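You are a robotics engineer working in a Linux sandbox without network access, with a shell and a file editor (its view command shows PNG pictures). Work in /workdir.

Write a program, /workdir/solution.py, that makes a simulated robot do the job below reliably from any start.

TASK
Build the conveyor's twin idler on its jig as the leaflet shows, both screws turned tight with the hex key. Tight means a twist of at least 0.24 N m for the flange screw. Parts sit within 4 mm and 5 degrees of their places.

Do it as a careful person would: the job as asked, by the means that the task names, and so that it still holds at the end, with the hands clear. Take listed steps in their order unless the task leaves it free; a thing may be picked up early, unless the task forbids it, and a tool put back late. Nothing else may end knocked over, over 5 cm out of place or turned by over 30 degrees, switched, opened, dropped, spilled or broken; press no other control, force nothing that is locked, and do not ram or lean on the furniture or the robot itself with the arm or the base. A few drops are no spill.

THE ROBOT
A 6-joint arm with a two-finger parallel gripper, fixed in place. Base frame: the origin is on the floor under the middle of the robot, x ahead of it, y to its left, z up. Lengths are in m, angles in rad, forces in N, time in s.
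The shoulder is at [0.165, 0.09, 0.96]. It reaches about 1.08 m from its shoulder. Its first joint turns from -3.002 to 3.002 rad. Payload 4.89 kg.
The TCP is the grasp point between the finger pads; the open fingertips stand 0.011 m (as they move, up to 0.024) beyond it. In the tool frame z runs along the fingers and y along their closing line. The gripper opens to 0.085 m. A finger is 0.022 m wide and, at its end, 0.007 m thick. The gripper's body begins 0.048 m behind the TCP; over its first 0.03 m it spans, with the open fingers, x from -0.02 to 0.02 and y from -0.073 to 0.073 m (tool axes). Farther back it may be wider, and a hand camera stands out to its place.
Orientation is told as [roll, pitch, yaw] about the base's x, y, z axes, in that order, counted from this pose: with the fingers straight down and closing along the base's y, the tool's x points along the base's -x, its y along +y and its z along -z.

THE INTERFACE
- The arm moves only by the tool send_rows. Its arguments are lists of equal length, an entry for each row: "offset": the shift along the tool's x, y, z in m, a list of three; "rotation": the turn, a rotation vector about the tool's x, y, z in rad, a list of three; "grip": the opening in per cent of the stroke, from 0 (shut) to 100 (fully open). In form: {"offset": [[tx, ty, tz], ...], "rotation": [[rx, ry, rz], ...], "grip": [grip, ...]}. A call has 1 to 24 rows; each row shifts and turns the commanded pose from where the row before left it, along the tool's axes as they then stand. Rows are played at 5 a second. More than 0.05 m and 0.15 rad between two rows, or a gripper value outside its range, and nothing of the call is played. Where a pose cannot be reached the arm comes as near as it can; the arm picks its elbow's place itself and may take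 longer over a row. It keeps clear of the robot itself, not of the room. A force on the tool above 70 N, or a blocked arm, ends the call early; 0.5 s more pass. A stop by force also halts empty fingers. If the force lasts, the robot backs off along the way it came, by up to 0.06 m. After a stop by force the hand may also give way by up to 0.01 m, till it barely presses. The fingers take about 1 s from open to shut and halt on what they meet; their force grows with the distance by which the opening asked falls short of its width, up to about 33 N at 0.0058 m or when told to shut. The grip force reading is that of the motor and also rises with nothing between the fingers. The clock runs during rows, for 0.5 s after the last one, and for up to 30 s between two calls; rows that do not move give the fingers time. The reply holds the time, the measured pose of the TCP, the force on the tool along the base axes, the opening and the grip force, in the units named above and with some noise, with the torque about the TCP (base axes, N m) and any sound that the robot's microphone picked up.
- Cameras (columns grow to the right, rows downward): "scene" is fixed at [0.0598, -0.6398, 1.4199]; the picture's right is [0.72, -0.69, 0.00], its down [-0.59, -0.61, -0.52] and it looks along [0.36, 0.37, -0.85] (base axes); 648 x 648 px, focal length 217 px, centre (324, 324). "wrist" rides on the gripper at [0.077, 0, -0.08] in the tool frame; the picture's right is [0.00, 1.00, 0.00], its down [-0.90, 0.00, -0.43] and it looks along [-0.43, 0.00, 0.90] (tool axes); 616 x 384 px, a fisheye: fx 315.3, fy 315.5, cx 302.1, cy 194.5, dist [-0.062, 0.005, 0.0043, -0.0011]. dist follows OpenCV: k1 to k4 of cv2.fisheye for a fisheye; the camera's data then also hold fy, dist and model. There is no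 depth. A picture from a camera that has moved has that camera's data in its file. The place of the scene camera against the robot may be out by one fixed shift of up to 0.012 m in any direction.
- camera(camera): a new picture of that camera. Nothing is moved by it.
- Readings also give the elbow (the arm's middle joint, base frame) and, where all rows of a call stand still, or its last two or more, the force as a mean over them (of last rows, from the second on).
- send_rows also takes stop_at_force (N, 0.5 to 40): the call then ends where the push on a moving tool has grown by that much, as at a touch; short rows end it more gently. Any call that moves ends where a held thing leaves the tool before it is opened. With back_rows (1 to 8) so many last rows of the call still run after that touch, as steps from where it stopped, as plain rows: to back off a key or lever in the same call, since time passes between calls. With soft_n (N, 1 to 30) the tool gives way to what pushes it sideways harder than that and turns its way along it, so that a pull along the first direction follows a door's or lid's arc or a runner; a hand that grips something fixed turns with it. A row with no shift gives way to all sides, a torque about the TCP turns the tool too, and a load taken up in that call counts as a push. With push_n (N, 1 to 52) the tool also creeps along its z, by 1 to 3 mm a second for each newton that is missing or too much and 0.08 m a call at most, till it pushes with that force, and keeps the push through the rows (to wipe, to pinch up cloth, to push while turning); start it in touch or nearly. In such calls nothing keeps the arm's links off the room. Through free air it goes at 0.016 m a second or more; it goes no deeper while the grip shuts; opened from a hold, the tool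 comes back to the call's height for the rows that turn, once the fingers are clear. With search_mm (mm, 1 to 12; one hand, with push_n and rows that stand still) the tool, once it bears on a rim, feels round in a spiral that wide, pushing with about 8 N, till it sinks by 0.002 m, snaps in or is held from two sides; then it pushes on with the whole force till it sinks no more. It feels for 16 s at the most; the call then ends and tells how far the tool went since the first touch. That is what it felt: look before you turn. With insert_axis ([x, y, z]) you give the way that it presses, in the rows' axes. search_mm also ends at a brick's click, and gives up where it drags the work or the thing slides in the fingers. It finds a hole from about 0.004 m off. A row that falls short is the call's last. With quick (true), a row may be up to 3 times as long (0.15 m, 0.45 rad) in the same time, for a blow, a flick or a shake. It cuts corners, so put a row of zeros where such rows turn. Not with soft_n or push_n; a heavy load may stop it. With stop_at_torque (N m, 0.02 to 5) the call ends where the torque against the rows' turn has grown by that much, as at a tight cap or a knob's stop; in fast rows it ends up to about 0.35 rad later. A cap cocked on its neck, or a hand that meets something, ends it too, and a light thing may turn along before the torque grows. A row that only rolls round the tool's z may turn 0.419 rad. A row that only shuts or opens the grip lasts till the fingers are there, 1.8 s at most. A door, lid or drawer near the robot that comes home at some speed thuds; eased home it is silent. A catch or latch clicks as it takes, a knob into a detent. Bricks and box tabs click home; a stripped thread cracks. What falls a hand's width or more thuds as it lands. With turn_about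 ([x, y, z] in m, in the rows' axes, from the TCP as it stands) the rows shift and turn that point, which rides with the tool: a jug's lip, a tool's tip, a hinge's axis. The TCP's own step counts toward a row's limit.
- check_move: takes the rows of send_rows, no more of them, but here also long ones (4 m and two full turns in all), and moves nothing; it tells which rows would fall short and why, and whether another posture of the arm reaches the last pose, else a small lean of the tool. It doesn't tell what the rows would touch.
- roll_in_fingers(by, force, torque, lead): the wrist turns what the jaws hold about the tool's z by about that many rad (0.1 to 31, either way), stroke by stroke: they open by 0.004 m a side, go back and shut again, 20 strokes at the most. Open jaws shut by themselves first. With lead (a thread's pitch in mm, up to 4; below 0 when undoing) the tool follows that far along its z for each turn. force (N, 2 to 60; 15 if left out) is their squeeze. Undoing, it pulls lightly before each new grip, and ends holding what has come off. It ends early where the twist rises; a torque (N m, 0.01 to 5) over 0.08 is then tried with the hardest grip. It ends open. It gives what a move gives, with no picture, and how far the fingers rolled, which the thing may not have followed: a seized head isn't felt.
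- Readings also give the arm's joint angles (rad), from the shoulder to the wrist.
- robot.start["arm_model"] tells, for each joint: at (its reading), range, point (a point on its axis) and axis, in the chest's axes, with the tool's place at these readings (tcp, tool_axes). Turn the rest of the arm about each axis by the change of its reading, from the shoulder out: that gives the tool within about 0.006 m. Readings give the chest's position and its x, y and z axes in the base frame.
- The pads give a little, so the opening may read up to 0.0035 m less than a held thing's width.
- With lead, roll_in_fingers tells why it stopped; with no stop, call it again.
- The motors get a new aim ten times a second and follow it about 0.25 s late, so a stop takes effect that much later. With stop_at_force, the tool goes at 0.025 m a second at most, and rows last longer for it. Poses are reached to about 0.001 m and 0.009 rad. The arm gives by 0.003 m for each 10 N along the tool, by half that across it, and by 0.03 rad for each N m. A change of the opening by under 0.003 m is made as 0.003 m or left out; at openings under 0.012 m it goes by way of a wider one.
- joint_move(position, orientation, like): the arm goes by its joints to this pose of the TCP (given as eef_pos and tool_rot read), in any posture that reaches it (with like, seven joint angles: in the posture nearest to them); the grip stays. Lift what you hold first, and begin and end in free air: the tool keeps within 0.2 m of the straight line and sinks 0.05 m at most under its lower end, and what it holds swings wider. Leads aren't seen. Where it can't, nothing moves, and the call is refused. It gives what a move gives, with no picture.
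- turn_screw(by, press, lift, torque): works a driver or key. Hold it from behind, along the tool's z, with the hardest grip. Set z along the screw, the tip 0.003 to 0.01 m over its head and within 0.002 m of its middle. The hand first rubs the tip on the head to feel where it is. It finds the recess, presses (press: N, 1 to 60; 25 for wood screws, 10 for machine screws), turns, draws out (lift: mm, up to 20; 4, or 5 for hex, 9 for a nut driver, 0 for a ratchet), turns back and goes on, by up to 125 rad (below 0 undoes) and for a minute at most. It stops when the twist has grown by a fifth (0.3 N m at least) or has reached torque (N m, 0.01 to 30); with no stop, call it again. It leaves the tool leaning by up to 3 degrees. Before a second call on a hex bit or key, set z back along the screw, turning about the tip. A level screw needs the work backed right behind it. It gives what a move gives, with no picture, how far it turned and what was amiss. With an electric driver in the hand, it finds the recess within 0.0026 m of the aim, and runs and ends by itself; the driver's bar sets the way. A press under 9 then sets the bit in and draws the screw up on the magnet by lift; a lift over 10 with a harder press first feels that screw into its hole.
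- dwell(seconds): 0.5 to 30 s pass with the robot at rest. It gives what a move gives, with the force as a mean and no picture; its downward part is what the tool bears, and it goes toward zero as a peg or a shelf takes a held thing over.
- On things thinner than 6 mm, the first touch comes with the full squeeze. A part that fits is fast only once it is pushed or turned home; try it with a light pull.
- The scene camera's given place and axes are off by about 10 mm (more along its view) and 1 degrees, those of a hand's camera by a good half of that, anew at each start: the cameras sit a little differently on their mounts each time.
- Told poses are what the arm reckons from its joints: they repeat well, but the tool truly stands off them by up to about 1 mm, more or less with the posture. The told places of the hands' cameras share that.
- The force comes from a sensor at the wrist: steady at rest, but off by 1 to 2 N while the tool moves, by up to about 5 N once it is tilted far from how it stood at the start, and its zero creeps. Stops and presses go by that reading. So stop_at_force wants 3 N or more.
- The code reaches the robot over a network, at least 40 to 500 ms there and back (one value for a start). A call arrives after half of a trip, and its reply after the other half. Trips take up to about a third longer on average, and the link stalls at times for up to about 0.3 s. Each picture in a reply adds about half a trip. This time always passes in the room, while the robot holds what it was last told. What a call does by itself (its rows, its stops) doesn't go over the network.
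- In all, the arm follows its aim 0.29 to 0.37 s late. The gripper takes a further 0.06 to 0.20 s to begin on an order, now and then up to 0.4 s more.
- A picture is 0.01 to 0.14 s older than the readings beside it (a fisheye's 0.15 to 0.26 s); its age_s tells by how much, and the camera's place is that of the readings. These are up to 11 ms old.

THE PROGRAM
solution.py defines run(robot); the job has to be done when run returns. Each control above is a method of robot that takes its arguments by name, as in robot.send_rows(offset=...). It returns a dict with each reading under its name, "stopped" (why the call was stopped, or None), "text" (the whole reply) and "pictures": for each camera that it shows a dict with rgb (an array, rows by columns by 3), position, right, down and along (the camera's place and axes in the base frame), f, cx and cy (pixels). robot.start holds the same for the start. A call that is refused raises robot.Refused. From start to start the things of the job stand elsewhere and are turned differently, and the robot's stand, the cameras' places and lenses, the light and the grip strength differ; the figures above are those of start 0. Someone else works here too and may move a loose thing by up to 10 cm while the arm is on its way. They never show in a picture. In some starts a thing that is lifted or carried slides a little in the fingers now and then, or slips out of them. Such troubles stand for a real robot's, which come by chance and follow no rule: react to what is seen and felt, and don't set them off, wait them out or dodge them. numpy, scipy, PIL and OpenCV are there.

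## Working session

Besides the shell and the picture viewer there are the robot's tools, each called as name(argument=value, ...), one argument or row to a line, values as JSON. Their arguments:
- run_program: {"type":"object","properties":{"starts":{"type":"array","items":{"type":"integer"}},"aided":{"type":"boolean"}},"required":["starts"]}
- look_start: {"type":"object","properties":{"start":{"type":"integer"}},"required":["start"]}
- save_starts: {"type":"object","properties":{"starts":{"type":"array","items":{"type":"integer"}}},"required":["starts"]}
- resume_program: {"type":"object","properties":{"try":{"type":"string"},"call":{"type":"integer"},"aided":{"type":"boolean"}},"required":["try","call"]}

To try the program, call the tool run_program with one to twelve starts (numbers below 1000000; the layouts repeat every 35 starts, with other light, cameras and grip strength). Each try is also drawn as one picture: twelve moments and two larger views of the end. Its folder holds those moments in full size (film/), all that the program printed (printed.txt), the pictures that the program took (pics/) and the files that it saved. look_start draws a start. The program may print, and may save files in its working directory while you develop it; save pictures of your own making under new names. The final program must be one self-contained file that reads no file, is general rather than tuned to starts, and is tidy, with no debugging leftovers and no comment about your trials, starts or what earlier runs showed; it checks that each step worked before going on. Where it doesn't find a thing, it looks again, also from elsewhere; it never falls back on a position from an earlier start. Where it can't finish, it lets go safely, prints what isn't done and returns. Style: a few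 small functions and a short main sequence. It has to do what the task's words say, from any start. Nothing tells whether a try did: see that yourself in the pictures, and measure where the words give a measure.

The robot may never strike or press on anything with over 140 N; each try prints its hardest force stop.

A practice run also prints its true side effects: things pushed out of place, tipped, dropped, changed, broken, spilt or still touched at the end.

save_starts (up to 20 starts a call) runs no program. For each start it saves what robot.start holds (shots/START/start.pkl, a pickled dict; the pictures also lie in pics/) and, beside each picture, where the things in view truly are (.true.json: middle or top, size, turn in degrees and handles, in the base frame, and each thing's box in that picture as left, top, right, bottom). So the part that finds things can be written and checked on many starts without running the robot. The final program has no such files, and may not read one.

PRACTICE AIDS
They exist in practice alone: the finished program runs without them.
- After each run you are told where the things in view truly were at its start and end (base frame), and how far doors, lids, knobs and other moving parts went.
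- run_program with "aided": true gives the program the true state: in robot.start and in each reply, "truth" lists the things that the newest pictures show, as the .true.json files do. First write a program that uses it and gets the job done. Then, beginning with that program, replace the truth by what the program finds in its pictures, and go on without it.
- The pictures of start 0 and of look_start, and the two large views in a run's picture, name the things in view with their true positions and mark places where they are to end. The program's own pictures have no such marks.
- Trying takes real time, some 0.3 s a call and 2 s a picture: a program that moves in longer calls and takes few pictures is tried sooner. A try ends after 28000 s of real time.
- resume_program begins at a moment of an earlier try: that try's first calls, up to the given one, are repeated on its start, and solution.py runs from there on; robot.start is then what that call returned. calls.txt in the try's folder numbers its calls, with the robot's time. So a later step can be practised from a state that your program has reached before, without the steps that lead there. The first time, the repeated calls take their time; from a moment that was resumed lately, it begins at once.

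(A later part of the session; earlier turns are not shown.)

run_program(
  starts=[0,2,8,11,14,21],
  aided=true,
)

```text
start 0: the program ran to its end; ended at 444 s after 312 calls; force stops 0; side effects: ir guard on the floor; picture: runs/021_start0/film.png
truly, at the start (base frame, m): bearing block middle [0.269, -0.641, 0.733], turned -21.0 degrees; belt pulley middle [0.432, -0.736, 0.732], turned -56.0 degrees; belt pulley middle [0.67, -0.535, 0.726], turned -56.0 degrees; short spacer middle [0.442, -0.604, 0.724], turned 64.0 degrees; short spacer middle [0.525, -0.787, 0.73], turned 69.0 degrees; belt pulley middle [0.698, -0.717, 0.726], turned -145.0 degrees; belt pulley middle [0.525, -0.711, 0.732], turned -81.0 degrees; long spacer middle [0.296, -0.824, 0.73], turned -113.0 degrees; long spacer middle [0.708, -0.657, 0.73], turned -49.0 degrees; belt pulley middle [0.375, -0.805, 0.726], turned -142.0 degrees; belt pulley middle [0.305, -0.566, 0.726], turned 4.0 degrees; bearing block middle [0.095, -0.798, 0.73], turned 133.0 degrees; guard pin middle [0.49, -0.553, 0.774], turned -180.0 degrees; flange screw middle [0.235, -0.568, 0.754], turned -180.0 degrees; flange screw middle [0.195, -0.568, 0.754], turned -180.0 degrees
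truly, at the end (base frame, m): bearing block middle [0.269, -0.641, 0.733], turned -21.0 degrees; belt pulley middle [0.432, -0.736, 0.732], turned -56.0 degrees; belt pulley middle [0.67, -0.535, 0.726], turned -56.0 degrees; short spacer middle [0.442, -0.604, 0.724], turned 64.0 degrees; short spacer middle [0.525, -0.787, 0.73], turned 69.0 degrees; belt pulley middle [0.698, -0.717, 0.726], turned -145.0 degrees; belt pulley middle [0.525, -0.711, 0.732], turned -81.0 degrees; long spacer middle [0.188, -0.642, 0.738], turned 28.0 degrees; long spacer middle [0.708, -0.657, 0.73], turned -49.0 degrees; belt pulley middle [0.661, -0.573, 0.73], turned 138.0 degrees; belt pulley middle [0.305, -0.566, 0.726], turned 4.0 degrees; bearing block middle [0.095, -0.798, 0.73], turned 133.0 degrees; flange screw middle [0.462, -0.616, 0.73], turned 131.0 degrees; flange screw middle [0.136, -0.712, 0.737], turned -162.0 degrees; t-handle hex key middle [0.382, -0.606, 0.729], turned 165.0 degrees; leaflet middle [0.422, -0.967, 0.853], turned -179.0 degrees

start 2: the program ran to its end; ended at 591 s after 338 calls; force stops 0; side effects: none; picture: runs/021_start2/film.png
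truly, at the start (base frame, m): bearing block middle [0.485, -0.679, 0.73], turned -21.0 degrees; belt pulley middle [0.456, -0.471, 0.726], turned 165.0 degrees; belt pulley middle [0.61, -0.76, 0.726], turned 179.0 degrees; short spacer middle [0.648, -0.447, 0.724], turned 67.0 degrees; short spacer middle [0.693, -0.572, 0.73], turned -117.0 degrees; belt pulley middle [0.712, -0.445, 0.726], turned 49.0 degrees; belt pulley middle [0.419, -0.551, 0.732], turned -71.0 degrees; long spacer middle [0.385, -0.471, 0.73], turned -177.0 degrees; long spacer middle [0.59, -0.822, 0.73], turned 74.0 degrees; belt pulley middle [0.737, -0.736, 0.726], turned 28.0 degrees; belt pulley middle [0.291, -0.701, 0.726], turned -127.0 degrees; bearing block middle [0.141, -0.666, 0.732], turned -138.0 degrees; guard pin middle [0.54, -0.453, 0.774], turned -180.0 degrees; flange screw middle [0.285, -0.468, 0.754], turned -180.0 degrees; flange screw middle [0.245, -0.468, 0.754], turned -180.0 degrees
truly, at the end (base frame, m): bearing block middle [0.485, -0.679, 0.73], turned -21.0 degrees; belt pulley middle [0.456, -0.471, 0.726], turned 165.0 degrees; belt pulley middle [0.61, -0.76, 0.726], turned 179.0 degrees; short spacer middle [0.368, -0.518, 0.724], turned 19.0 degrees; short spacer middle [0.693, -0.572, 0.73], turned -117.0 degrees; belt pulley middle [0.427, -0.514, 0.726], turned -121.0 degrees; belt pulley middle [0.419, -0.551, 0.732], turned -71.0 degrees; long spacer middle [0.544, -0.542, 0.738], turned 40.0 degrees; long spacer middle [0.59, -0.822, 0.73], turned 74.0 degrees; belt pulley middle [0.737, -0.736, 0.726], turned 28.0 degrees; belt pulley middle [0.291, -0.701, 0.726], turned -127.0 degrees; bearing block middle [0.141, -0.666, 0.732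], turned -138.0 degrees; flange screw middle [0.186, -0.575, 0.736], turned -139.0 degrees; flange screw middle [0.14, -0.564, 0.736], turned -35.0 degrees; t-handle hex key middle [0.382, -0.497, 0.728], turned 101.0 degrees; leaflet middle [0.324, -0.871, 0.853], turned -172.0 degrees

start 8: the program ran to its end; ended at 340 s after 252 calls; force stops 0; side effects: none; picture: runs/021_start8/film.png
truly, at the start (base frame, m): bearing block middle [0.514, -0.32, 0.737], turned -62.0 degrees; belt pulley middle [0.681, -0.022, 0.726], turned -167.0 degrees; belt pulley middle [0.818, -0.18, 0.726], turned 6.0 degrees; short spacer middle [0.763, -0.244, 0.724], turned 124.0 degrees; short spacer middle [0.817, 0.017, 0.73], turned -33.0 degrees; belt pulley middle [0.942, 0.089, 0.726], turned 56.0 degrees; belt pulley middle [0.767, -0.032, 0.731], turned -63.0 degrees; long spacer middle [0.608, -0.044, 0.73], turned 101.0 degrees; long spacer middle [1.001, -0.045, 0.73], turned 129.0 degrees; belt pulley middle [0.912, -0.137, 0.726], turned 51.0 degrees; belt pulley middle [0.63, -0.176, 0.732], turned 176.0 degrees; bearing block middle [0.608, -0.406, 0.727], turned -97.0 degrees; guard pin middle [0.702, 0.062, 0.774], turned -135.0 degrees; flange screw middle [0.532, -0.129, 0.754], turned -135.0 degrees; flange screw middle [0.504, -0.158, 0.754], turned -135.0 degrees; t-handle hex key middle [0.469, -0.193, 0.776], turned -45.0 degrees
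truly, at the end (base frame, m):

start 11: the program ran to its end; ended at 502 s after 322 calls; force stops 0; side effects: none; picture: runs/021_start11/film.png
truly, at the start (base frame, m): bearing block middle [0.459, -0.301, 0.731], turned 170.0 degrees; belt pulley middle [1.06, -0.047, 0.726], turned 135.0 degrees; belt pulley middle [0.949, -0.084, 0.726], turned -85.0 degrees; short spacer middle [0.72, -0.029, 0.724], turned 85.0 degrees; short spacer middle [0.74, -0.214, 0.724], turned 128.0 degrees; belt pulley middle [0.979, 0.044, 0.729], turned -79.0 degrees; belt pulley middle [0.75, -0.137, 0.732], turned 148.0 degrees; long spacer middle [1.029, -0.003, 0.73], turned 82.0 degrees; long spacer middle [0.804, 0.184, 0.73], turned 98.0 degrees; belt pulley middle [0.897, -0.008, 0.732], turned 59.0 degrees; belt pulley middle [0.503, -0.072, 0.726], turned -101.0 degrees; bearing block middle [0.642, -0.078, 0.731], turned -4.0 degrees; guard pin middle [0.702, 0.062, 0.774], turned -135.0 degrees; flange screw middle [0.532, -0.129, 0.754], turned -135.0 degrees; flange screw middle [0.504, -0.158, 0.754], turned -135.0 degrees; t-handle hex key middle [0.469, -0.193, 0.776], turned -45.0 degrees
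truly, at the end (base frame, m):

start 14: the program ran to its end; ended at 424 s after 312 calls; force stops 0; side effects: ir guard on the floor; picture: runs/021_start14/film.png
truly, at the start (base frame, m): bearing block middle [0.474, -0.568, 0.727], turned -177.0 degrees; belt pulley middle [0.499, -0.497, 0.726], turned 124.0 degrees; belt pulley middle [0.442, -0.748, 0.726], turned -138.0 degrees; short spacer middle [0.355, -0.759, 0.724], turned -125.0 degrees; short spacer middle [0.597, -0.456, 0.724], turned 9.0 degrees; belt pulley middle [0.688, -0.482, 0.726], turned 74.0 degrees; belt pulley middle [0.813, -0.519, 0.726], turned 118.0 degrees; long spacer middle [0.437, -0.679, 0.736], turned -43.0 degrees; long spacer middle [0.672, -0.786, 0.73], turned 0.0 degrees; belt pulley middle [0.52, -0.791, 0.726], turned -84.0 degrees; belt pulley middle [0.251, -0.756, 0.726], turned -105.0 degrees; bearing block middle [0.575, -0.676, 0.736], turned 125.0 degrees; guard pin middle [0.59, -0.503, 0.774], turned -180.0 degrees; flange screw middle [0.335, -0.518, 0.754], turned -180.0 degrees; flange screw middle [0.295, -0.518, 0.754], turned -180.0 degrees; t-handle hex key middle [0.245, -0.518, 0.776], turned -90.0 degrees
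truly, at the end (base frame, m): bearing block middle [0.474, -0.568, 0.727], turned -177.0 degrees; belt pulley middle [0.499, -0.497, 0.726], turned 124.0 degrees; belt pulley middle [0.408, -0.552, 0.734], turned 129.0 degrees; short spacer middle [0.299, -0.568, 0.729], turned 145.0 degrees; short spacer middle [0.597, -0.456, 0.724], turned 9.0 degrees; belt pulley middle [0.688, -0.482, 0.726], turned 74.0 degrees; belt pulley middle [0.813, -0.519, 0.726], turned 118.0 degrees; long spacer middle [0.226, -0.705, 0.738], turned -71.0 degrees; long spacer middle [0.672, -0.786, 0.73], turned 0.0 degrees; belt pulley middle [0.52, -0.791, 0.726], turned -84.0 degrees; belt pulley middle [0.251, -0.756, 0.726], turned -105.0 degrees; bearing block middle [0.575, -0.676, 0.736], turned 125.0 degrees; guard pin middle [0.226, -0.128, 0.037], turned -132.0 degrees; flange screw middle [0.231, -0.722, 0.73], turned -157.0 degrees; flange screw middle [0.491, -0.717, 0.728], turned 56.0 degrees; t-handle hex key middle [0.247, -0.517, 0.777], turned -91.0 degrees

start 21: the program ran to its end; ended at 379 s after 252 calls; force stops 0; side effects: ir guard on the floor; picture: runs/021_start21/film.png
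truly, at the start (base frame, m): bearing block middle [0.187, -0.655, 0.741], turned -180.0 degrees; belt pulley middle [0.68, -0.583, 0.726], turned -108.0 degrees; belt pulley middle [0.533, -0.752, 0.732], turned 85.0 degrees; short spacer middle [0.354, -0.793, 0.724], turned 143.0 degrees; short spacer middle [0.416, -0.543, 0.724], turned -155.0 degrees; belt pulley middle [0.336, -0.582, 0.726], turned 66.0 degrees; belt pulley middle [0.644, -0.83, 0.726], turned -151.0 degrees; long spacer middle [0.5, -0.84, 0.73], turned 20.0 degrees; long spacer middle [0.41, -0.834, 0.73], turned -61.0 degrees; belt pulley middle [0.4, -0.646, 0.732], turned -151.0 degrees; belt pulley middle [0.074, -0.659, 0.732], turned -69.0 degrees; bearing block middle [0.247, -0.752, 0.735], turned -51.0 degrees; guard pin middle [0.49, -0.553, 0.774], turned -180.0 degrees; flange screw middle [0.235, -0.568, 0.754], turned -180.0 degrees; flange screw middle [0.195, -0.568, 0.754], turned -180.0 degrees; t-handle hex key middle [0.145, -0.568, 0.776], turned -90.0 degrees
truly, at the end (base frame, m):
```

```bash
cd /workdir
for s in 0 2 8 11 14 21; do echo "== $s"; grep -E "setback|stray" runs/021_start$s/events.txt | cut -c14-110; done
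```

```text
== 0
 setback the fingers did not get hold of the short spacer
 setback no spot
 stray long spacer [-187.3   46.2   17.8] 90
 stray guard pin [ 194.8  384.1 -713.2] 87
 stray flange screw [86.7 72.1  9.8] 125
 stray flange screw [-239.3  -23.8   16.8] 119
 stray t-handle hex key [ 6.7 82.1  8.8] 83
== 2
 setback no spot
 stray long spacer [118.7  45.7  17.2] 90
 stray guard pin [114.8 134.7  53.2] 0
 stray flange screw [-239.3   12.8   15.2] 126
 stray flange screw [-285.3   23.8   15.2] 125
 stray t-handle hex key [-43.2  90.8   7.2] 90
== 8
 setback no spot
== 11
 setback no spot
 setback no spot
 stray long spacer [-89.3  -6.6  11.9] 90
 stray guard pin [114.4 134.8  53.9] 0
 stray t-handle hex key [-232.1  122.    56.9] 3
 stray flange screw [228.9  -1.   15.9] 180
== 14
 setback no spot
 setback no spot
 stray long spacer [-249.1  -67.2   17.8] 91
 stray guard pin [-251.1  511.8 -682.2] 126
 stray flange screw [-244.1  -84.2    9.8] 180
 stray flange screw [ 15.9 -79.3   7.8] 58
 stray t-handle hex key [-228.1  120.8   56.8] 4
== 21
```

```bash
cd /workdir && wc -l src/*.py src_v1/*.py dev/*.py && cat src/a_geom.py src/b_see.py
```

```text
   127 src/a_geom.py
   222 src/b_see.py
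   198 src/c_bench.py
   138 src/d_arm.py
   153 src/e_cell.py
   163 src/f_job.py
   128 src_v1/a_geom.py
   183 src_v1/b_see.py
   188 src_v1/c_bench.py
   131 src_v1/d_arm.py
   131 src_v1/e_cell.py
   281 src_v1/f_job.py
    49 dev/base.py
    69 dev/calib0.py
     8 dev/comp.py
    12 dev/crop.py
    13 dev/data.py
    35 dev/lib.py
    19 dev/runlib.py
    10 dev/t_cal.py
    22 dev/t_cal2.py
     8 dev/t_col.py
    14 dev/t_comp.py
     7 dev/t_det.py
    20 dev/t_det2.py
    23 dev/t_det3.py
    13 dev/t_dim.py
     9 dev/t_find.py
     8 dev/t_fit.py
    14 dev/t_flat.py
     8 dev/t_flat2.py
    11 dev/t_hand.py
    16 dev/t_hit.py
     7 dev/t_leaf.py
    23 dev/t_model.py
    13 dev/t_plan.py
    21 dev/t_plan2.py
     8 dev/t_settle.py
     8 dev/t_sight.py
    11 dev/t_slide.py
     9 dev/t_v.py
    88 dev/tail.py
     9 dev/truth.py
    24 dev/vis.py
    27 dev/wire.py
    82 dev/x1.py
    78 dev/x2.py
    79 dev/x3.py
    19 dev/x4_body.py
    12 dev/x5_body.py
    15 dev/x6_body.py
    15 dev/x7_body.py
    38 dev/x8_body.py
  3017 total
"""Builds the conveyor's twin idler on its jig, guided by the hand camera and the wrist force.

Poses are 4 x 4 matrices. Lengths are in m. Places are told in the bench frame: its origin is on the
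bench top midway between the jig's shafts, x runs through the shafts, y towards the robot, z up.
"""
from collections import namedtuple
from dataclasses import dataclass
from functools import cache
from itertools import product

import cv2
import numpy as np
from scipy.optimize import least_squares
from scipy.spatial.transform import Rotation

# ---------------------------------------------------------------------------------------- geometry

UP = np.array([0.0, 0.0, 1.0])
FINGERS_DOWN = np.diag([-1.0, 1.0, -1.0, 1.0])
RING = np.array([[np.cos(angle), np.sin(angle), 0] for angle in np.arange(12) * np.pi / 6])
RANDOM = np.random.default_rng(0)


def pose(shift=(0, 0, 0), turn=(0, 0, 0)):
    """The pose, or stack of poses, with this shift and rotation vector."""
    shift, turn = np.broadcast_arrays(np.array(shift, float), np.array(turn, float))
    result = np.tile(np.eye(4), shift.shape[:-1] + (1, 1))
    result[..., :3, :3] = Rotation.from_rotvec(turn.copy()).as_matrix()
    result[..., :3, 3] = shift
    return result


def apply(frame, points):
    return points @ np.swapaxes(frame[..., :3, :3], -1, -2) + frame[..., None, :3, 3]


def inverse(frame):
    return np.linalg.inv(frame)


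def length(vectors):
    return np.linalg.norm(vectors, axis=-1)


def unit(vectors):
    return vectors / (length(vectors)[..., None] + 1e-12)


def wrap(angle):
    return (angle + np.pi) % (2 * np.pi) - np.pi


def turn_of(frame):
    return Rotation.from_matrix(frame[..., :3, :3]).as_rotvec()


def tilt_of(frame):
    """The angle between the frame's z axis and the vertical line."""
    return np.arccos(min(1.0, abs(frame[2, 2])))


def swing(start, end):
    """The shortest rotation vector that takes one direction to another."""
    axis = np.cross(start, end)
    return unit(axis) * np.arctan2(length(axis), np.dot(start, end))


def upright(position, yaw):
    """The tool pose, or stack of poses, with the fingers straight down."""
    return pose(position, np.multiply.outer(yaw, UP)) @ FINGERS_DOWN


def box(x, y, z):
    """A box from its spans, as its low and its high corner."""
    return np.array([x, y, z], float).T


def box_points(corners, spacing):
    """Points over the faces of a box."""
    counts = np.ceil((corners[1] - corners[0]) / spacing).astype(int) + 1
    axes = [np.linspace(low, high, count) for low, high, count in zip(*corners, counts)]
    points = np.stack(np.meshgrid(*axes), -1).reshape(-1, 3)
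    return points[np.isclose(points[:, None], corners).any((1, 2))]


def tip_reach(width):
    """How far the fingertips stand beyond the TCP at this opening."""
    return np.interp(width, [0.012, 0.025, 0.038, 0.051, 0.068, 0.085], [0.024, 0.0237, 0.0226, 0.0205, 0.0165, 0.011])


def finger_boxes(width):
    """Both fingers and their links at this opening, in the tool frame."""
    inner, tip = width / 2, tip_reach(width)
    spans = [(0.011, (inner, inner + 0.008), (tip - 0.008, tip)),
             (0.011, (inner, inner + 0.011), (tip - 0.022, tip - 0.008)),
             (0.011, (inner, inner + 0.015), (tip - 0.038, tip - 0.022)),
             (0.019, (inner, inner + 0.032), (-0.03, tip - 0.038)),
             (0.019, (inner, inner / 2 + 0.053), (-0.048, -0.03)),
             (0.020, (0.0, 0.073), (-0.1, -0.048))]
    return [box((-x, x), sorted(side * np.array(y)), z) for x, y, z in spans for side in (1, -1)]


Solid = namedtuple("Solid", "frame corners rounding", defaults=[0.0])  # a box, widened by `rounding` in x and y


def slab(x, y, z):
    return Solid(np.eye(4), box(x, y, z))


def cylinder(radius, z, x=0.0, y=0.0):
    return Solid(np.eye(4), box((x, x), (y, y), z), radius)


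def distance(solid, points):
    """How far the points are outside the solid; below zero inside it."""
    local = (points - solid.frame[:3, 3]) @ solid.frame[:3, :3]
    x, y, z = np.moveaxis(np.maximum(solid.corners[0] - local, local - solid.corners[1]), -1, 0)
    across = np.hypot(np.maximum(x, 0), np.maximum(y, 0)) + np.minimum(np.maximum(x, y), 0)
    return np.maximum(across - solid.rounding, z)


def are_clear(points, radii, solids):
    """Whether balls with these middles and radii all keep out of the solids."""
    points = np.reshape(points, (-1, 3))
    middle = points.mean(0)
    extent = (length(points - middle) + radii).max()
    return all(distance(solid, middle) > extent or (distance(solid, points) > radii).all() for solid in solids)

# ------------------------------------------------------------------------------------------ seeing

class Camera:
    """The hand camera: its lens, and its mount in the tool frame."""

    def __init__(self, picture, tool):
        self.focal = np.array([picture["f"], picture["fy"]])
        self.centre = np.array([picture["cx"], picture["cy"]])
        self.dist = np.array(picture["dist"], float)
        told = np.eye(4)
        told[:3] = np.transpose([picture[name] for name in ("right", "down", "along", "position")])
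        self.mount = inverse(tool) @ told

    def pixels(self, points):
        radius = np.hypot(points[..., 0], points[..., 1]) + 1e-9
        angle = np.minimum(np.arctan2(radius, points[..., 2]), 1.5)
        bent = angle * np.polyval(np.r_[self.dist[::-1], 1].astype(points.dtype), angle * angle)
        return (points[..., :2] * (bent / radius)[..., None] * self.focal + self.centre).astype(np.float32)

    def rays(self, pixels):
        plane = ((np.reshape(pixels, (-1, 1, 2)) - self.centre) / self.focal).astype(float)
        plane = cv2.fisheye.undistortPoints(plane, np.eye(3), self.dist)[:, 0]
        return unit(np.c_[plane, np.ones(len(plane))])


class View:
    """A picture as layers of tone and colour; they are NaN where the fingers or the lens rim hide the room."""

    def __init__(self, camera, rgb, tool, width):
        self.camera, self.tool = camera, tool
        rows, columns = np.indices(rgb.shape[:2])
        hidden = (np.hypot(columns - camera.centre[0], rows - camera.centre[1]) > camera.focal[0]).astype(np.uint8)
        for corners in finger_boxes(width):
            outline = camera.pixels(apply(inverse(camera.mount), box_points(corners, 0.005)))
            cv2.fillConvexPoly(hidden, cv2.convexHull(outline.astype(np.int32)), 1)
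        red, green, blue = np.where(hidden > 0, np.nan, np.moveaxis(rgb, 2, 0)).astype(np.float32)
        grey = (red + green + blue) / 3
        self.layers = {"tone": grey / np.nanpercentile(grey, 70),
                       "blue": (blue - red) / (grey + 30),
                       "yellow": (np.minimum(red, green) - blue - abs(red - green)) / (grey + 30),
                       "orange": (red - green) / (grey + 30) * (green > blue + 10),
                       "dark": -np.log(np.minimum(np.minimum(red, green), blue) + 10) / 2}

    @property
    def frame(self):
        return self.tool @ self.camera.mount

    def pixels(self, points):
        return self.camera.pixels(apply(inverse(self.frame).astype(np.float32), points.astype(np.float32)))

    def rays(self, pixels):
        return self.camera.rays(pixels) @ self.frame[:3, :3].T

    def sample(self, layer, points):
        """The layer's values at a two-dimensional array of points."""
        return cv2.remap(self.layers[layer], self.pixels(points), None, cv2.INTER_LINEAR, borderValue=np.nan)

    def worth(self, points):
        """How well the view shows level faces at these points: near and from above is best."""
        sight = self.frame[:3, 3] - points
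        return (sight[..., 2] / length(sight)) ** 2 * (0.3 / length(sight)) ** 2


def level_grid(height, spacing):
    """Points over the working area of the bench, at one height."""
    x, y = np.meshgrid(np.arange(-0.5, 0.38, spacing), np.arange(-0.33, 0.23, spacing))
    return np.stack([x, y, np.full_like(x, height)], -1)


def meet(origins, directions, groups, weights):
    """The point where each group of rays meets, and by how much each ray misses it, as an angle."""
    across = np.eye(3) - directions[:, :, None] * directions[:, None]
    matrix, vector = np.zeros((groups.max() + 1, 3, 3)), np.zeros((groups.max() + 1, 3, 1))
    np.add.at(matrix, groups, across * weights[:, None, None])
    np.add.at(vector, groups, across @ origins[:, :, None] * weights[:, None, None])
    points = np.linalg.solve(matrix + 1e-12 * np.eye(3), vector)[..., 0]
    return points, (across @ unit(points[groups] - origins)[:, :, None])[..., 0]


def track_corners(views):
    """Corners on the bench as (view, pixel) lists, each followed through several views."""
    spacing = 0.0008
    grid = level_grid(0.008, spacing)
    maps, masks, tracks = [], [], []
    for view in views:
        tone = view.sample("tone", grid)
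        masks.append(cv2.erode((np.isfinite(tone) & (view.worth(grid) > 0.25)).astype(np.uint8), np.ones((21, 21))))
        tone = np.log(np.nan_to_num(tone, nan=1) + 0.15)
        maps.append(np.clip(128 + 130 * (tone - cv2.GaussianBlur(tone, (0, 0), 9)), 0, 255).astype(np.uint8))
    for i in range(len(views)):
        corners = cv2.goodFeaturesToTrack(maps[i], 60, 0.03, 12, mask=masks[i] * (grid[..., 1] > -0.16), blockSize=7)
        if corners is None:
            continue
        found = [[] for _ in corners]
        for j, view in enumerate(views):
            there, ok, change = cv2.calcOpticalFlowPyrLK(maps[i], maps[j], corners, None, winSize=(17, 17), maxLevel=2)
            back = cv2.calcOpticalFlowPyrLK(maps[j], maps[i], there, None, winSize=(17, 17), maxLevel=2)[0]
            clear = cv2.remap(masks[j], there, None, cv2.INTER_NEAREST)
            pixels = view.pixels(grid[0, 0] + spacing * np.c_[there[:, 0], np.zeros(len(there))])
            for k in np.flatnonzero((ok > 0) & (clear > 0) & (change < 14) & (length(back - corners) < 0.5)):
                found[k].append((j, pixels[k]))
        tracks += [track for track in found if len(track) >= 3]
    return tracks


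def calibrate(camera, views):
    """Corrects the camera's mount so that the views agree on the corners that they share."""
    tracks = track_corners(views)
    if len(tracks) < 30:
        return False
    groups = np.array([k for k, track in enumerate(tracks) for _ in track])
    tools = np.array([views[j].tool for track in tracks for j, _ in track])
    rays = camera.rays([pixel for track in tracks for _, pixel in track])

    def misses(change, weights):
        frames = tools @ (camera.mount @ pose(change[:3], change[3:]))
        return meet(frames[:, :3, 3], (frames[:, :3, :3] @ rays[:, :, None])[..., 0], groups, weights)[1]

    change, weights = np.zeros(6), np.ones(len(groups))
    for tolerance in np.geomspace(0.01, 0.0012, 8):
        weights = 1 / (1 + (length(misses(change, weights)) / tolerance) ** 2)
        change = least_squares(lambda c: (misses(c, weights) * np.sqrt(weights)[:, None]).ravel(), change,
                               x_scale=0.005, gtol=1e-14, max_nfev=3).x
    camera.mount = camera.mount @ pose(change[:3], change[3:])
    return np.median(length(misses(np.zeros(6), weights))) < 0.003


def circle(radius, x=0.0, y=0.0, count=24):
    """An outline: rows of a point's x and y and of its outward normal."""
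    angles = np.linspace(0, 2 * np.pi, count, endpoint=False)
    normals = np.c_[np.cos(angles), np.sin(angles)]
    return np.c_[radius * normals + [x, y], normals]


def rectangle(corners, count=16):
    middle, half = corners[:, :2].mean(0), (corners[1, :2] - corners[0, :2]) / 2
    along = np.linspace(-0.9, 0.9, count)[:, None]
    return np.vstack([np.c_[middle + half * (normal + along * normal[::-1]), np.tile(normal, (count, 1))]
                      for normal in np.array([[1, 0], [0, 1], [-1, 0], [0, -1]])])


def edges(outline, z, near, far):
    """An outline at height z, with the step in the picture that is expected inwards across it.

    The step is given for the side that faces the camera and for the side that faces away.
    """
    zero = np.zeros(len(outline))
    return np.c_[outline[:, :2], zero + z, outline[:, 2:], zero, zero + near, zero + far]


def silhouette(outline, bottom, top, step):
    return np.vstack([edges(outline, bottom, step, 0), edges(outline, top, 0, step)])


class Edges:
    """The model of a thing that lies more or less flat: level outlines in one layer of the views."""

    def __init__(self, layer, *rows):
        self.layer, self.rows, self.signed = layer, np.vstack(rows), True

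    def seen_from(self, eye):
        """The points of the edges, their normals, and the steps that are expected across them."""
        points, normals, (near, far) = self.rows[:, :3], self.rows[:, 3:6], self.rows[:, 6:].T
        return points, normals, far + (near - far) * np.clip(0.5 + 4 * (unit(eye - points) * normals).sum(1), 0, 1)


def rim_of(solid, eye):
    """Points all round the solid's outer edge as it is seen from the eye, and their normals."""
    sight = unit(solid.corners.mean(0) - eye)
    ways = circle(1, count=36)[:, :2] @ pose(turn=swing(UP, sight))[:3, :2].T
    corners = np.where(ways > 0, *solid.corners[::-1]) + solid.rounding * unit(ways * (1 - UP))
    sides = corners - np.roll(corners, 1, 0)
    normals = np.cross(sides, sight)
    ends = np.cumsum(length(normals))
    along = np.arange(0.001, ends[-1], 0.002)
    side = np.searchsorted(ends, along)
    return corners[side] - sides[side] * ((ends[side] - along) / length(normals[side]))[:, None], unit(normals[side])


class Contour:
    """The model of a thing in any pose: its outer edge. Unless it is signed, it may be darker or paler than the ground."""

    def __init__(self, shape, signed):
        self.layer, self.shape, self.signed = "dark", shape, signed

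    def seen_from(self, eye):
        points, normals = np.hstack([rim_of(solid, eye) for solid in self.shape])
        beside = points + 0.001 * normals
        rays = beside[:, None] + unit(beside - eye)[:, None] * np.linspace(-0.1, 0.1, 101)[:, None]
        free = np.all([distance(solid, rays).min(1) > 0 for solid in self.shape], 0)
        return points[free], normals[free], np.ones(free.sum())


def match(model, views, frames, blur):
    """How well the views show the model's edges at each of these poses, from -1 to 1."""
    total, weight, mean = 0.0, 1e-9, frames.mean(0)
    for view in views:
        points, normals, expected = model.seen_from((inverse(mean) @ view.frame)[:3, 3])
        inner, outer = (view.sample(model.layer, apply(frames, points + way * normals)) for way in (-blur, blur))
        step = inner - outer if model.signed else abs(inner - outer)
        expected = expected * view.worth(apply(mean, points)) * (np.isfinite(step).mean(0) > 0.5)
        total += np.nan_to_num(step / (0.15 + abs(step))) @ expected
        weight += abs(expected).sum()
    return total / weight


def fit(model, views, frame, spread, blur=0.002, axes=None, rounds=14):
    """The pose near `frame` at which the model matches best, and that match.

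    `spread` tells how far to search along and round the axes of the frame, or of the pose `axes`.
    """
    axes = frame if axes is None else axes
    rest, mean, covariance = inverse(axes) @ frame, np.zeros(6), np.diag(np.square(spread))
    for blur in np.geomspace(blur, 0.0009, 14)[:rounds]:
        steps = RANDOM.multivariate_normal(mean, covariance, 100)
        scores = match(model, views, axes @ pose(steps[:, :3], steps[:, 3:]) @ rest, blur)
        best = steps[np.argsort(-scores)[:14]]
        covariance = 0.25 * covariance + 0.75 * (best - mean).T @ (best - mean) / len(best)
        mean = best.mean(0)
    frame = axes @ pose(mean[:3], mean[3:]) @ rest
    return frame, match(model, views, frame[None], max(blur, 0.0013))[0]
```

```bash
cd /workdir && cat src/c_bench.py src/d_arm.py
```

```text
# ------------------------------------------------------------------------------- the bench and its parts

SHAFTS = (-0.036, 0.036)
SEAT, SHAFT_TOP = 0.018, 0.115
SCREW_TOPS = np.array([[-0.14, 0.12, 0.044], [-0.18, 0.12, 0.044]])  # screws, key and pin stand in holders
KEY_TOP = np.array([-0.23, 0.12, 0.109])
PIN_TOP = np.array([0.115, 0.135, 0.108])
PLATES = [slab((-0.2595, -0.1105), (0.096, 0.144), (0, 0.006)),
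          slab((-0.299, -0.101), (-0.0665, 0.0665), (0, 0.006)),
          slab((0.0995, 0.2805), (-0.1005, 0.1005), (0, 0.006)),
          slab((-0.0755, 0.0755), (-0.046, 0.046), (0, 0.006)),
          slab((-0.0555, 0.0555), (-0.02, 0.02), (0.006, SEAT))]
FIXTURES = [slab((-2, 2), (-2, 2), (-1, 0)), *PLATES,
            slab((-0.246, -0.124), (0.108, 0.132), (0, 0.036)),
            cylinder(0.014, (0, 0.025), *PIN_TOP[:2]),
            cylinder(0.005, (0, 0.013), -0.277, -0.034),
            *[cylinder(0.005, (0, 0.013), x, y) for x in (0.13, 0.19, 0.25) for y in (-0.07, 0, 0.07)],
            *[slab((x, x + 0.006), (-0.055, 0.055), (0, 0.014)) for x in (-0.211, -0.171)],
            *[cylinder(0.007, (0, SHAFT_TOP), x) for x in SHAFTS]]
BENCH_EDGES = Edges("tone", *[silhouette(rectangle(plate.corners), *plate.corners[:, 2], -1) for plate in PLATES])
CARD = pose(turn=(-1.103, 0, 0))  # the slope of the leaflet's face


@dataclass(eq=False)
class Kind:
    """A kind of thing, with its frame in the middle of its top face. It is best held by the first of its solids."""
    name: str
    shape: list
    edges: Edges = None  # how it shows when it lies flat; the kit, which stands in holders, has none
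    colour: str = None  # the layer of a view in which it stands out; pale things have none
    rest: float = 0.0  # its tilt when it is laid on the bench
    gaps: tuple = (0.0007, 0.0025, 0.0045, 0.007)  # how far the fingertips may end above the bottom of what they hold

    def __post_init__(self):
        self.height = -self.shape[0].corners[0, 2]
        self.depth = -min(solid.corners[0, 2] for solid in self.shape)
        self.contour = Contour(self.shape, signed=self.colour is not None)
        self.points = np.vstack([box_points(solid.corners, 0.01) + solid.rounding * way
                                 for solid in self.shape for way in (RING if solid.rounding else RING[:1])])


@dataclass(eq=False)
class Part:
    kind: Kind
    frame: np.ndarray
    score: float = 1.0

    @property
    def solids(self):
        return [solid._replace(frame=self.frame) for solid in self.kind.shape]

    @property
    def middle(self):
        return self.frame[:3, 3] - self.frame[:3, 2] * self.kind.height / 2


def block_edges():
    lobes = np.vstack([circle(0.0208, x) for x in SHAFTS])
    lobes = lobes[(abs(lobes[:, 0]) > 0.036) | (abs(lobes[:, 1]) > 0.013)]
    waist = rectangle(box((-0.016, 0.016), (-0.0112, 0.0112), (0, 0)), 5)
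    races = [edges(circle(0.0164, x), 0, -1, -1) for x in SHAFTS]
    return Edges("blue", silhouette(np.vstack([lobes, waist[waist[:, 2] == 0]]), -0.0125, -0.0005, 1), *races)


def white_ring_edges(bore, rim, far_step, *more):
    return Edges("tone", edges(circle(bore), 0, -1, 0), edges(circle(bore), -0.0015, 0, -1),
                 edges(circle(rim), -0.001, 1, far_step), *more)


BLOCK = Kind("bearing block",
             [slab(SHAFTS, (-0.011, 0.011), (-0.014, 0)), *[cylinder(0.021, (-0.014, 0), x) for x in SHAFTS]],
             block_edges(), "blue")
PULLEY = Kind("pulley", [cylinder(0.0175, (-0.013, 0))],
              white_ring_edges(0.0081, 0.0166, 0.5, edges(circle(0.0166), -0.011, 0.4, 0)))
LONG = Kind("long spacer", [cylinder(0.012, (-0.02, 0))], white_ring_edges(0.0075, 0.0119, 1))
SHORT = Kind("short spacer", [cylinder(0.012, (-0.009, 0))],
             Edges("tone", silhouette(circle(0.0121), -0.008, -0.0005, -1), edges(circle(0.007), -0.0075, 0, 0.7)), "dark")
SCREW = Kind("flange screw",
             [cylinder(0.006, (-0.006, 0)), cylinder(0.0105, (-0.008, -0.006)), cylinder(0.004, (-0.02, -0.008))],
             colour="dark", rest=1.08, gaps=(-0.003, 0.0007))
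KEY = Kind("hex key", [slab((-0.035, 0.035), (-0.008, 0.008), (-0.016, 0)), cylinder(0.003, (-0.105, -0.016))],
           colour="orange", rest=1.57, gaps=(-0.014, -0.005, 0.0007))
PIN = Kind("guard pin", [cylinder(0.009, (-0.016, 0)), cylinder(0.004, (-0.108, -0.016))],
           colour="yellow", rest=1.52, gaps=(-0.003, 0.0007))
HOLDERS = [*[Part(SCREW, pose(top)) for top in SCREW_TOPS], Part(KEY, pose(KEY_TOP, np.pi / 2 * UP)), Part(PIN, pose(PIN_TOP))]
LAYERS = (BLOCK, PULLEY, SHORT, PULLEY, LONG, PULLEY, BLOCK)  # what the leaflet puts on the shafts, in its order
STACK = [Part(kind, pose((x, 0, SEAT + rise))) for kind, rise in zip(LAYERS, np.cumsum([kind.height for kind in LAYERS]))
         for x in ((0,) if kind is BLOCK else SHAFTS)]
SEEN, CLOSE = 0.42, 0.25  # the matches that count as seeing a part, in the survey and in one close look


def patches(view, layer):
    """The rays to the largest patches of a colour, each as long as it takes to sink by 1 m."""
    mask = cv2.morphologyEx((np.nan_to_num(view.layers[layer]) > 0.4).astype(np.uint8), cv2.MORPH_OPEN, np.ones((3, 3)))
    _, _, sizes, middles = cv2.connectedComponentsWithStats(mask)
    rays = [view.rays(middles[i])[0] for i in 1 + np.argsort(-sizes[1:, cv2.CC_STAT_AREA])[:4]]
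    return [ray / -ray[2] for ray in rays if ray[2] < -0.2]


def sight_bench(view):
    """The bench's pose, roughly, from the pin's yellow knob and the key's orange handle; None if it is not in view."""
    fits = []
    for knob, handle in product(patches(view, "yellow"), patches(view, "orange")):
        depth = length(PIN_TOP - KEY_TOP) / length(knob - handle)
        if 0.15 < depth < 0.8:
            turn = swing(PIN_TOP - KEY_TOP, knob - handle)[2] * UP
            guess = pose(view.frame[:3, 3] + depth * knob, turn) @ pose(0.005 * UP - PIN_TOP)
            fits.append(fit(BENCH_EDGES, [view], guess, [0.005, 0.005, 0.005, 0, 0, 0.02], 0.004))
    frame, score = max(fits, key=lambda found: found[1], default=(None, 0))
    return frame if score > 0.25 else None


def best_views(views, point, count=6):
    worths = [view.worth(point) * np.isfinite(view.sample("tone", point + 0.02 * RING[None])).mean() ** 3 for view in views]
    return [views[i] for i in np.argsort(worths)[::-1][:count] if worths[i] > 0.15 * max(worths)]


def blended(views, layer, height, spacing=0.0015):
    """The bench from straight above, for what lies at this height."""
    grid = level_grid(height, spacing)
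    values = np.array([view.sample(layer, grid) for view in views])
    weights = np.array([view.worth(grid) ** 2 for view in views]) * np.isfinite(values)
    return grid, ((np.nan_to_num(values) * weights).sum(0) / (weights.sum(0) + 1e-9)).astype(np.float32)


def peaks(response, least):
    rows, columns = np.nonzero((response > least) & (response >= cv2.dilate(response, np.ones((11, 11)))))
    return sorted(zip(rows, columns), key=lambda at: -response[at])


def ring_guesses(views):
    """Where something round is darker than all that is about it: a bore, or a black spacer."""
    for kinds, heights, inner, outer, count in (((PULLEY, LONG), (0.014, 0.02, 0.026, 0.033), 3, 6.7, 40),
                                                ((SHORT,), (0.006, 0.012, 0.02), 6, 11, 12)):
        grids, responses = [], []
        for height in heights:
            grid, tone = blended(views, "tone", height)
            tone = np.log(cv2.GaussianBlur(tone, (0, 0), 0.8) + 0.1)
            steps = [np.roll(tone, np.rint(outer * way).astype(int), (0, 1))
                     - np.roll(tone, np.rint(inner * way).astype(int), (0, 1)) for way in circle(1, count=12)[:, :2]]
            grids.append(grid)
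            responses.append(np.sort(steps, 0)[:6].mean(0))
        level = np.argmax(responses, 0)
        for at in peaks(np.max(responses, 0), 0.06)[:count]:
            yield from ((kind, pose(grids[level[at]][at])) for kind in kinds)


def block_guesses(views):
    grid, blue = blended(views, "blue", 0.016)
    x, y = np.meshgrid(*[np.arange(-44, 45) * 0.0015] * 2)
    angles, responses = np.linspace(0, np.pi, 24, endpoint=False), []
    for angle in angles:
        along, across = abs(x * np.cos(angle) + y * np.sin(angle)), abs(y * np.cos(angle) - x * np.sin(angle))
        off_axis = np.hypot(along - SHAFTS[1], across)
        outside = np.minimum(off_axis - 0.021, np.maximum(along - SHAFTS[1], across - 0.011))
        body = (outside < 0) & (off_axis > 0.015)
        rest = (outside < 0.008) & ~body
        responses.append(cv2.filter2D(blue, -1, body / body.sum() - rest / rest.sum()))
    for at in peaks(np.max(responses, 0), 0.15)[:10]:
        yield BLOCK, pose(grid[at], angles[np.argmax([response[at] for response in responses])] * UP)


def locate(kind, views, guess):
    """The part of this kind that matches best near the guess. It is taken to lie flat unless it clearly leans."""
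    views, spin = best_views(views, guess[:3, 3]), 0.08 * (kind is BLOCK)
    leaning, score = fit(kind.edges, views, guess, [0.002, 0.002, 0.004, 0.15, 0.15, spin], 0.0025)
    if score < SEEN:
        return Part(kind, leaning, score)
    level = pose(leaning[:3, 3], swing(leaning[:3, 2], UP)) @ pose(turn=turn_of(leaning))
    level, level_score = fit(kind.edges, views, level, [0.001, 0.001, 0.002, 0, 0, spin / 4], 0.0013)
    return Part(kind, level, level_score) if level_score > score - 0.02 else Part(kind, leaning, score)


def find_leaflet(views):
    """The leaflet as a list of solids: its face and all that is behind it."""
    outline = rectangle(box((-0.21, 0.21), (-0.2, 0), (0, 0)))
    model = Edges("tone", edges(outline[outline[:, 3] >= 0], 0, 1, 1))
    feet = [pose((x, -0.19, 0)) for x in np.arange(-0.12, 0.13, 0.03)]
    fits = [fit(model, views, foot @ CARD, [0.015, 0.02, 0, 0, 0, 0.12], 0.008, foot) for foot in feet]
    face, score = max(fits, key=lambda found: found[1])
    return [Solid(face, box((-0.214, 0.214), (-0.305, 0.03), (-0.14, 0.008)))] if score > SEEN else []


def find_parts(views, wanted, known):
    """The best matches for the wanted kinds of part that lie in no known solid and not in each other."""
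    def is_free(point, radius):
        return are_clear(point, radius, known + [solid for part in parts for solid in part.solids])

    parts, wanted = [], list(wanted)
    for guesses in (block_guesses, ring_guesses):
        found = [locate(kind, views, guess) for kind, guess in guesses(views)
                 if kind in wanted and is_free(guess[:3, 3], -0.008)]
        for part in sorted(found, key=lambda part: -part.score):
            if part.kind in wanted and part.score > SEEN and is_free(part.middle, 0.002):
                parts.append(part)
                wanted.remove(part.kind)
    return parts


# ------------------------------------------------------------------------------------------ the arm

SHOULDER = np.array([[0.06, 0.0, 0.96]])  # where the first two joint axes meet, in the base frame
UPPER_ARM, FOREARM, STROKE, MOST_LEAN = 0.425, 0.392, 0.085, 0.95
Posture = namedtuple("Posture", "heading roll stretch links")


class Setback(Exception):
    """A step did not come off."""


@cache
def hand_balls(margin, *widths):
    """Middles and radii of balls that cover the hand, in the tool frame, with the fingers at all these widths."""
    pieces = [(box_points(box((0.05, 0.087), (-0.016, 0.016), (-0.115, -0.091)), 0.008), 0.005 + margin),
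              (box_points(box((-0.05, -0.035), (-0.016, 0.016), (-0.115, -0.088)), 0.008), 0.005 + margin),
              (np.outer(np.linspace(-0.115, -0.24, 9), UP), 0.041 + margin)]
    for width in widths:
        for corners in finger_boxes(width):
            if corners[1, 0] < 0.015:
                corners[:, 0] += [-margin, margin]
                corners[:, 1] += margin * np.sign(corners[:, 1]) * (abs(corners[:, 1]) > max(widths) / 2)
                pieces.append((box_points(corners, 0.005), 0.0))
            else:
                pieces.append((box_points(corners, 0.011), 0.002 + margin))
    return np.vstack([points for points, _ in pieces]), np.hstack([[radius] * len(points) for points, radius in pieces])


class Arm:
    """Moves the tool between poses in the bench frame."""

    def __init__(self, robot):
        self.robot, self.bench, self.opening, self.reply = robot, np.eye(4), STROKE, robot.start
        self.camera = Camera(robot.start["pictures"]["wrist"], self.tool)

    @property
    def tool(self):
        turn = Rotation.from_euler("xyz", self.reply["tool_rot"]).as_rotvec()
        return inverse(self.bench) @ pose(self.reply["eef_pos"], turn) @ FINGERS_DOWN

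    @property
    def shoulder(self):
        return apply(inverse(self.bench), SHOULDER)[0]

    def posture(self, tools):
        """How the arm stands at this pose or these poses, with points along its links from the wrist to the elbow."""
        shoulder, wrist = self.shoulder, tools[..., :3, 3] - 0.242 * tools[..., :3, 2]
        x, y, _ = np.moveaxis(wrist - shoulder, -1, 0)
        heading = np.arctan2(y, x) - np.arcsin(np.minimum(1, 0.134 / np.hypot(x, y)))
        side = np.stack([-np.sin(heading), np.cos(heading), 0 * heading], -1)
        out = unit(np.cross(tools[..., :3, 2], side))
        joints = [wrist, wrist - 0.1 * out, wrist - 0.1 * out - 0.134 * side]
        stretch, way = length(joints[2] - shoulder), unit(joints[2] - shoulder)
        along = ((UPPER_ARM ** 2 - FOREARM ** 2 + stretch ** 2) / (2 * stretch))[..., None]
        joints.append(shoulder + along * way + np.sqrt(np.maximum(0, UPPER_ARM ** 2 - along ** 2)) * np.cross(way, side))
        roll = np.arctan2((out * tools[..., :3, 1]).sum(-1), -(out * tools[..., :3, 0]).sum(-1))
        return Posture(heading, roll, stretch, np.linspace(joints[:-1], joints[1:], 9))

    def can_stand(self, tools):
        _, roll, stretch, _ = self.posture(tools)
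        return (0.22 < stretch) & (stretch < 0.81) & (abs(roll) < 2.98) & (-tools[..., 2, 2] > np.cos(MOST_LEAN + 0.01))

    def rolled(self, tool, roll):
        """The pose turned about its own axis so that the wrist's last joint stands at this angle."""
        return tool @ pose(turn=(roll - self.posture(tool).roll) * UP)

    def can_go(self, *targets):
        """Asks the robot, which also knows where the arm would meet its own body."""
        poses = np.vstack([self.path(start, end, 0.045) for start, end in zip((self.tool, *targets), targets)])
        rows = self.rows(poses[np.linspace(0, len(poses) - 1, min(len(poses), 25)).round().astype(int)])
        return "fall short" not in self.robot.check_move(**rows)["text"]

    def lean_and_yaw(self, tool):
        """The tool's orientation as a yaw, counted the way the wrist can roll, followed by a lean."""
        lean, posture = swing(-UP, tool[:3, 2]), self.posture(tool)
        yaw, near = turn_of(pose(turn=-lean) @ tool @ FINGERS_DOWN)[2], posture.heading - posture.roll
        return lean + (near + wrap(yaw - near)) * UP

    def path(self, start, end, step):
        first, last = (np.r_[tool[:3, 3], self.lean_and_yaw(tool)] for tool in (start, end))
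        count = int(max(length((last - first)[:3]) / step, length((last - first)[3:]) / 0.14)) + 1
        ways = np.linspace(first, last, count + 1)
        return pose(ways[:, :3], ways[:, 3:] * (1 - UP)) @ pose(turn=ways[:, 3:] * UP) @ FINGERS_DOWN

    def rows(self, poses):
        steps = inverse(poses[:-1]) @ poses[1:]
        return {"offset": steps[:, :3, 3].tolist(), "rotation": turn_of(steps).tolist(),
                "grip": [100 * self.opening / STROKE] * len(steps)}

    def send(self, poses, **options):
        """Plays the poses; tells whether something stopped the tool on its way."""
        for first in range(0, len(poses) - 1, 24):
            self.reply = self.robot.send_rows(**self.rows(poses[first:first + 25]), **options)
            if self.reply["stopped"]:
                return True
        return False

    def move(self, target, step=0.04):
        """Goes through free air and comes to rest at the target."""
        for _ in range(3):
            poses = self.path(self.tool, target, step)
            if self.send(np.vstack([poses, poses[-1:]])):
                raise Setback(f"the arm was stopped: {self.reply['stopped']}")
            if length(self.reply["wrist_force"]) > 12:
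                raise Setback("the hand has met something")
            miss = inverse(target) @ self.tool
            if length(miss[:3, 3]) < 0.0015 and length(turn_of(miss)) < 0.015:
                return
        if length(miss[:3, 3]) > 0.005:
            raise Setback("the arm fell short")

    def feel(self, target, step=0.002, force=6):
        """Goes slowly towards the target; tells whether it touched something."""
        return self.send(self.path(self.tool, target, step), stop_at_force=force)

    def search(self):
        """Presses the held thing down and feels round for the hole that it is to enter."""
        self.send(np.array([self.tool] * 3), push_n=10, search_mm=5, insert_axis=(-self.tool[2, :3]).tolist())

    def roll(self, angle, step, about, **options):
        """Turns the tool clockwise about a vertical through a point of the tool frame; tells whether it was stopped."""
        turns = pose(about, np.outer(np.linspace(0, angle, int(abs(angle) / step) + 2), -self.tool[2, :3]))
        return self.send(turns @ pose(-about), **options)

    def rest(self, seconds):
        self.reply = self.robot.dwell(seconds=seconds)

    def grip(self, opening):
        """Sets the fingers and gives the width that they reach."""
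        self.opening = min(opening, STROKE)
        self.send(np.array([self.tool] * 2))
        return self.reply["width"]

    def look(self):
        picture = self.robot.camera(camera="wrist")["pictures"]["wrist"]
        return View(self.camera, picture["rgb"], self.tool, self.reply["width"])
```

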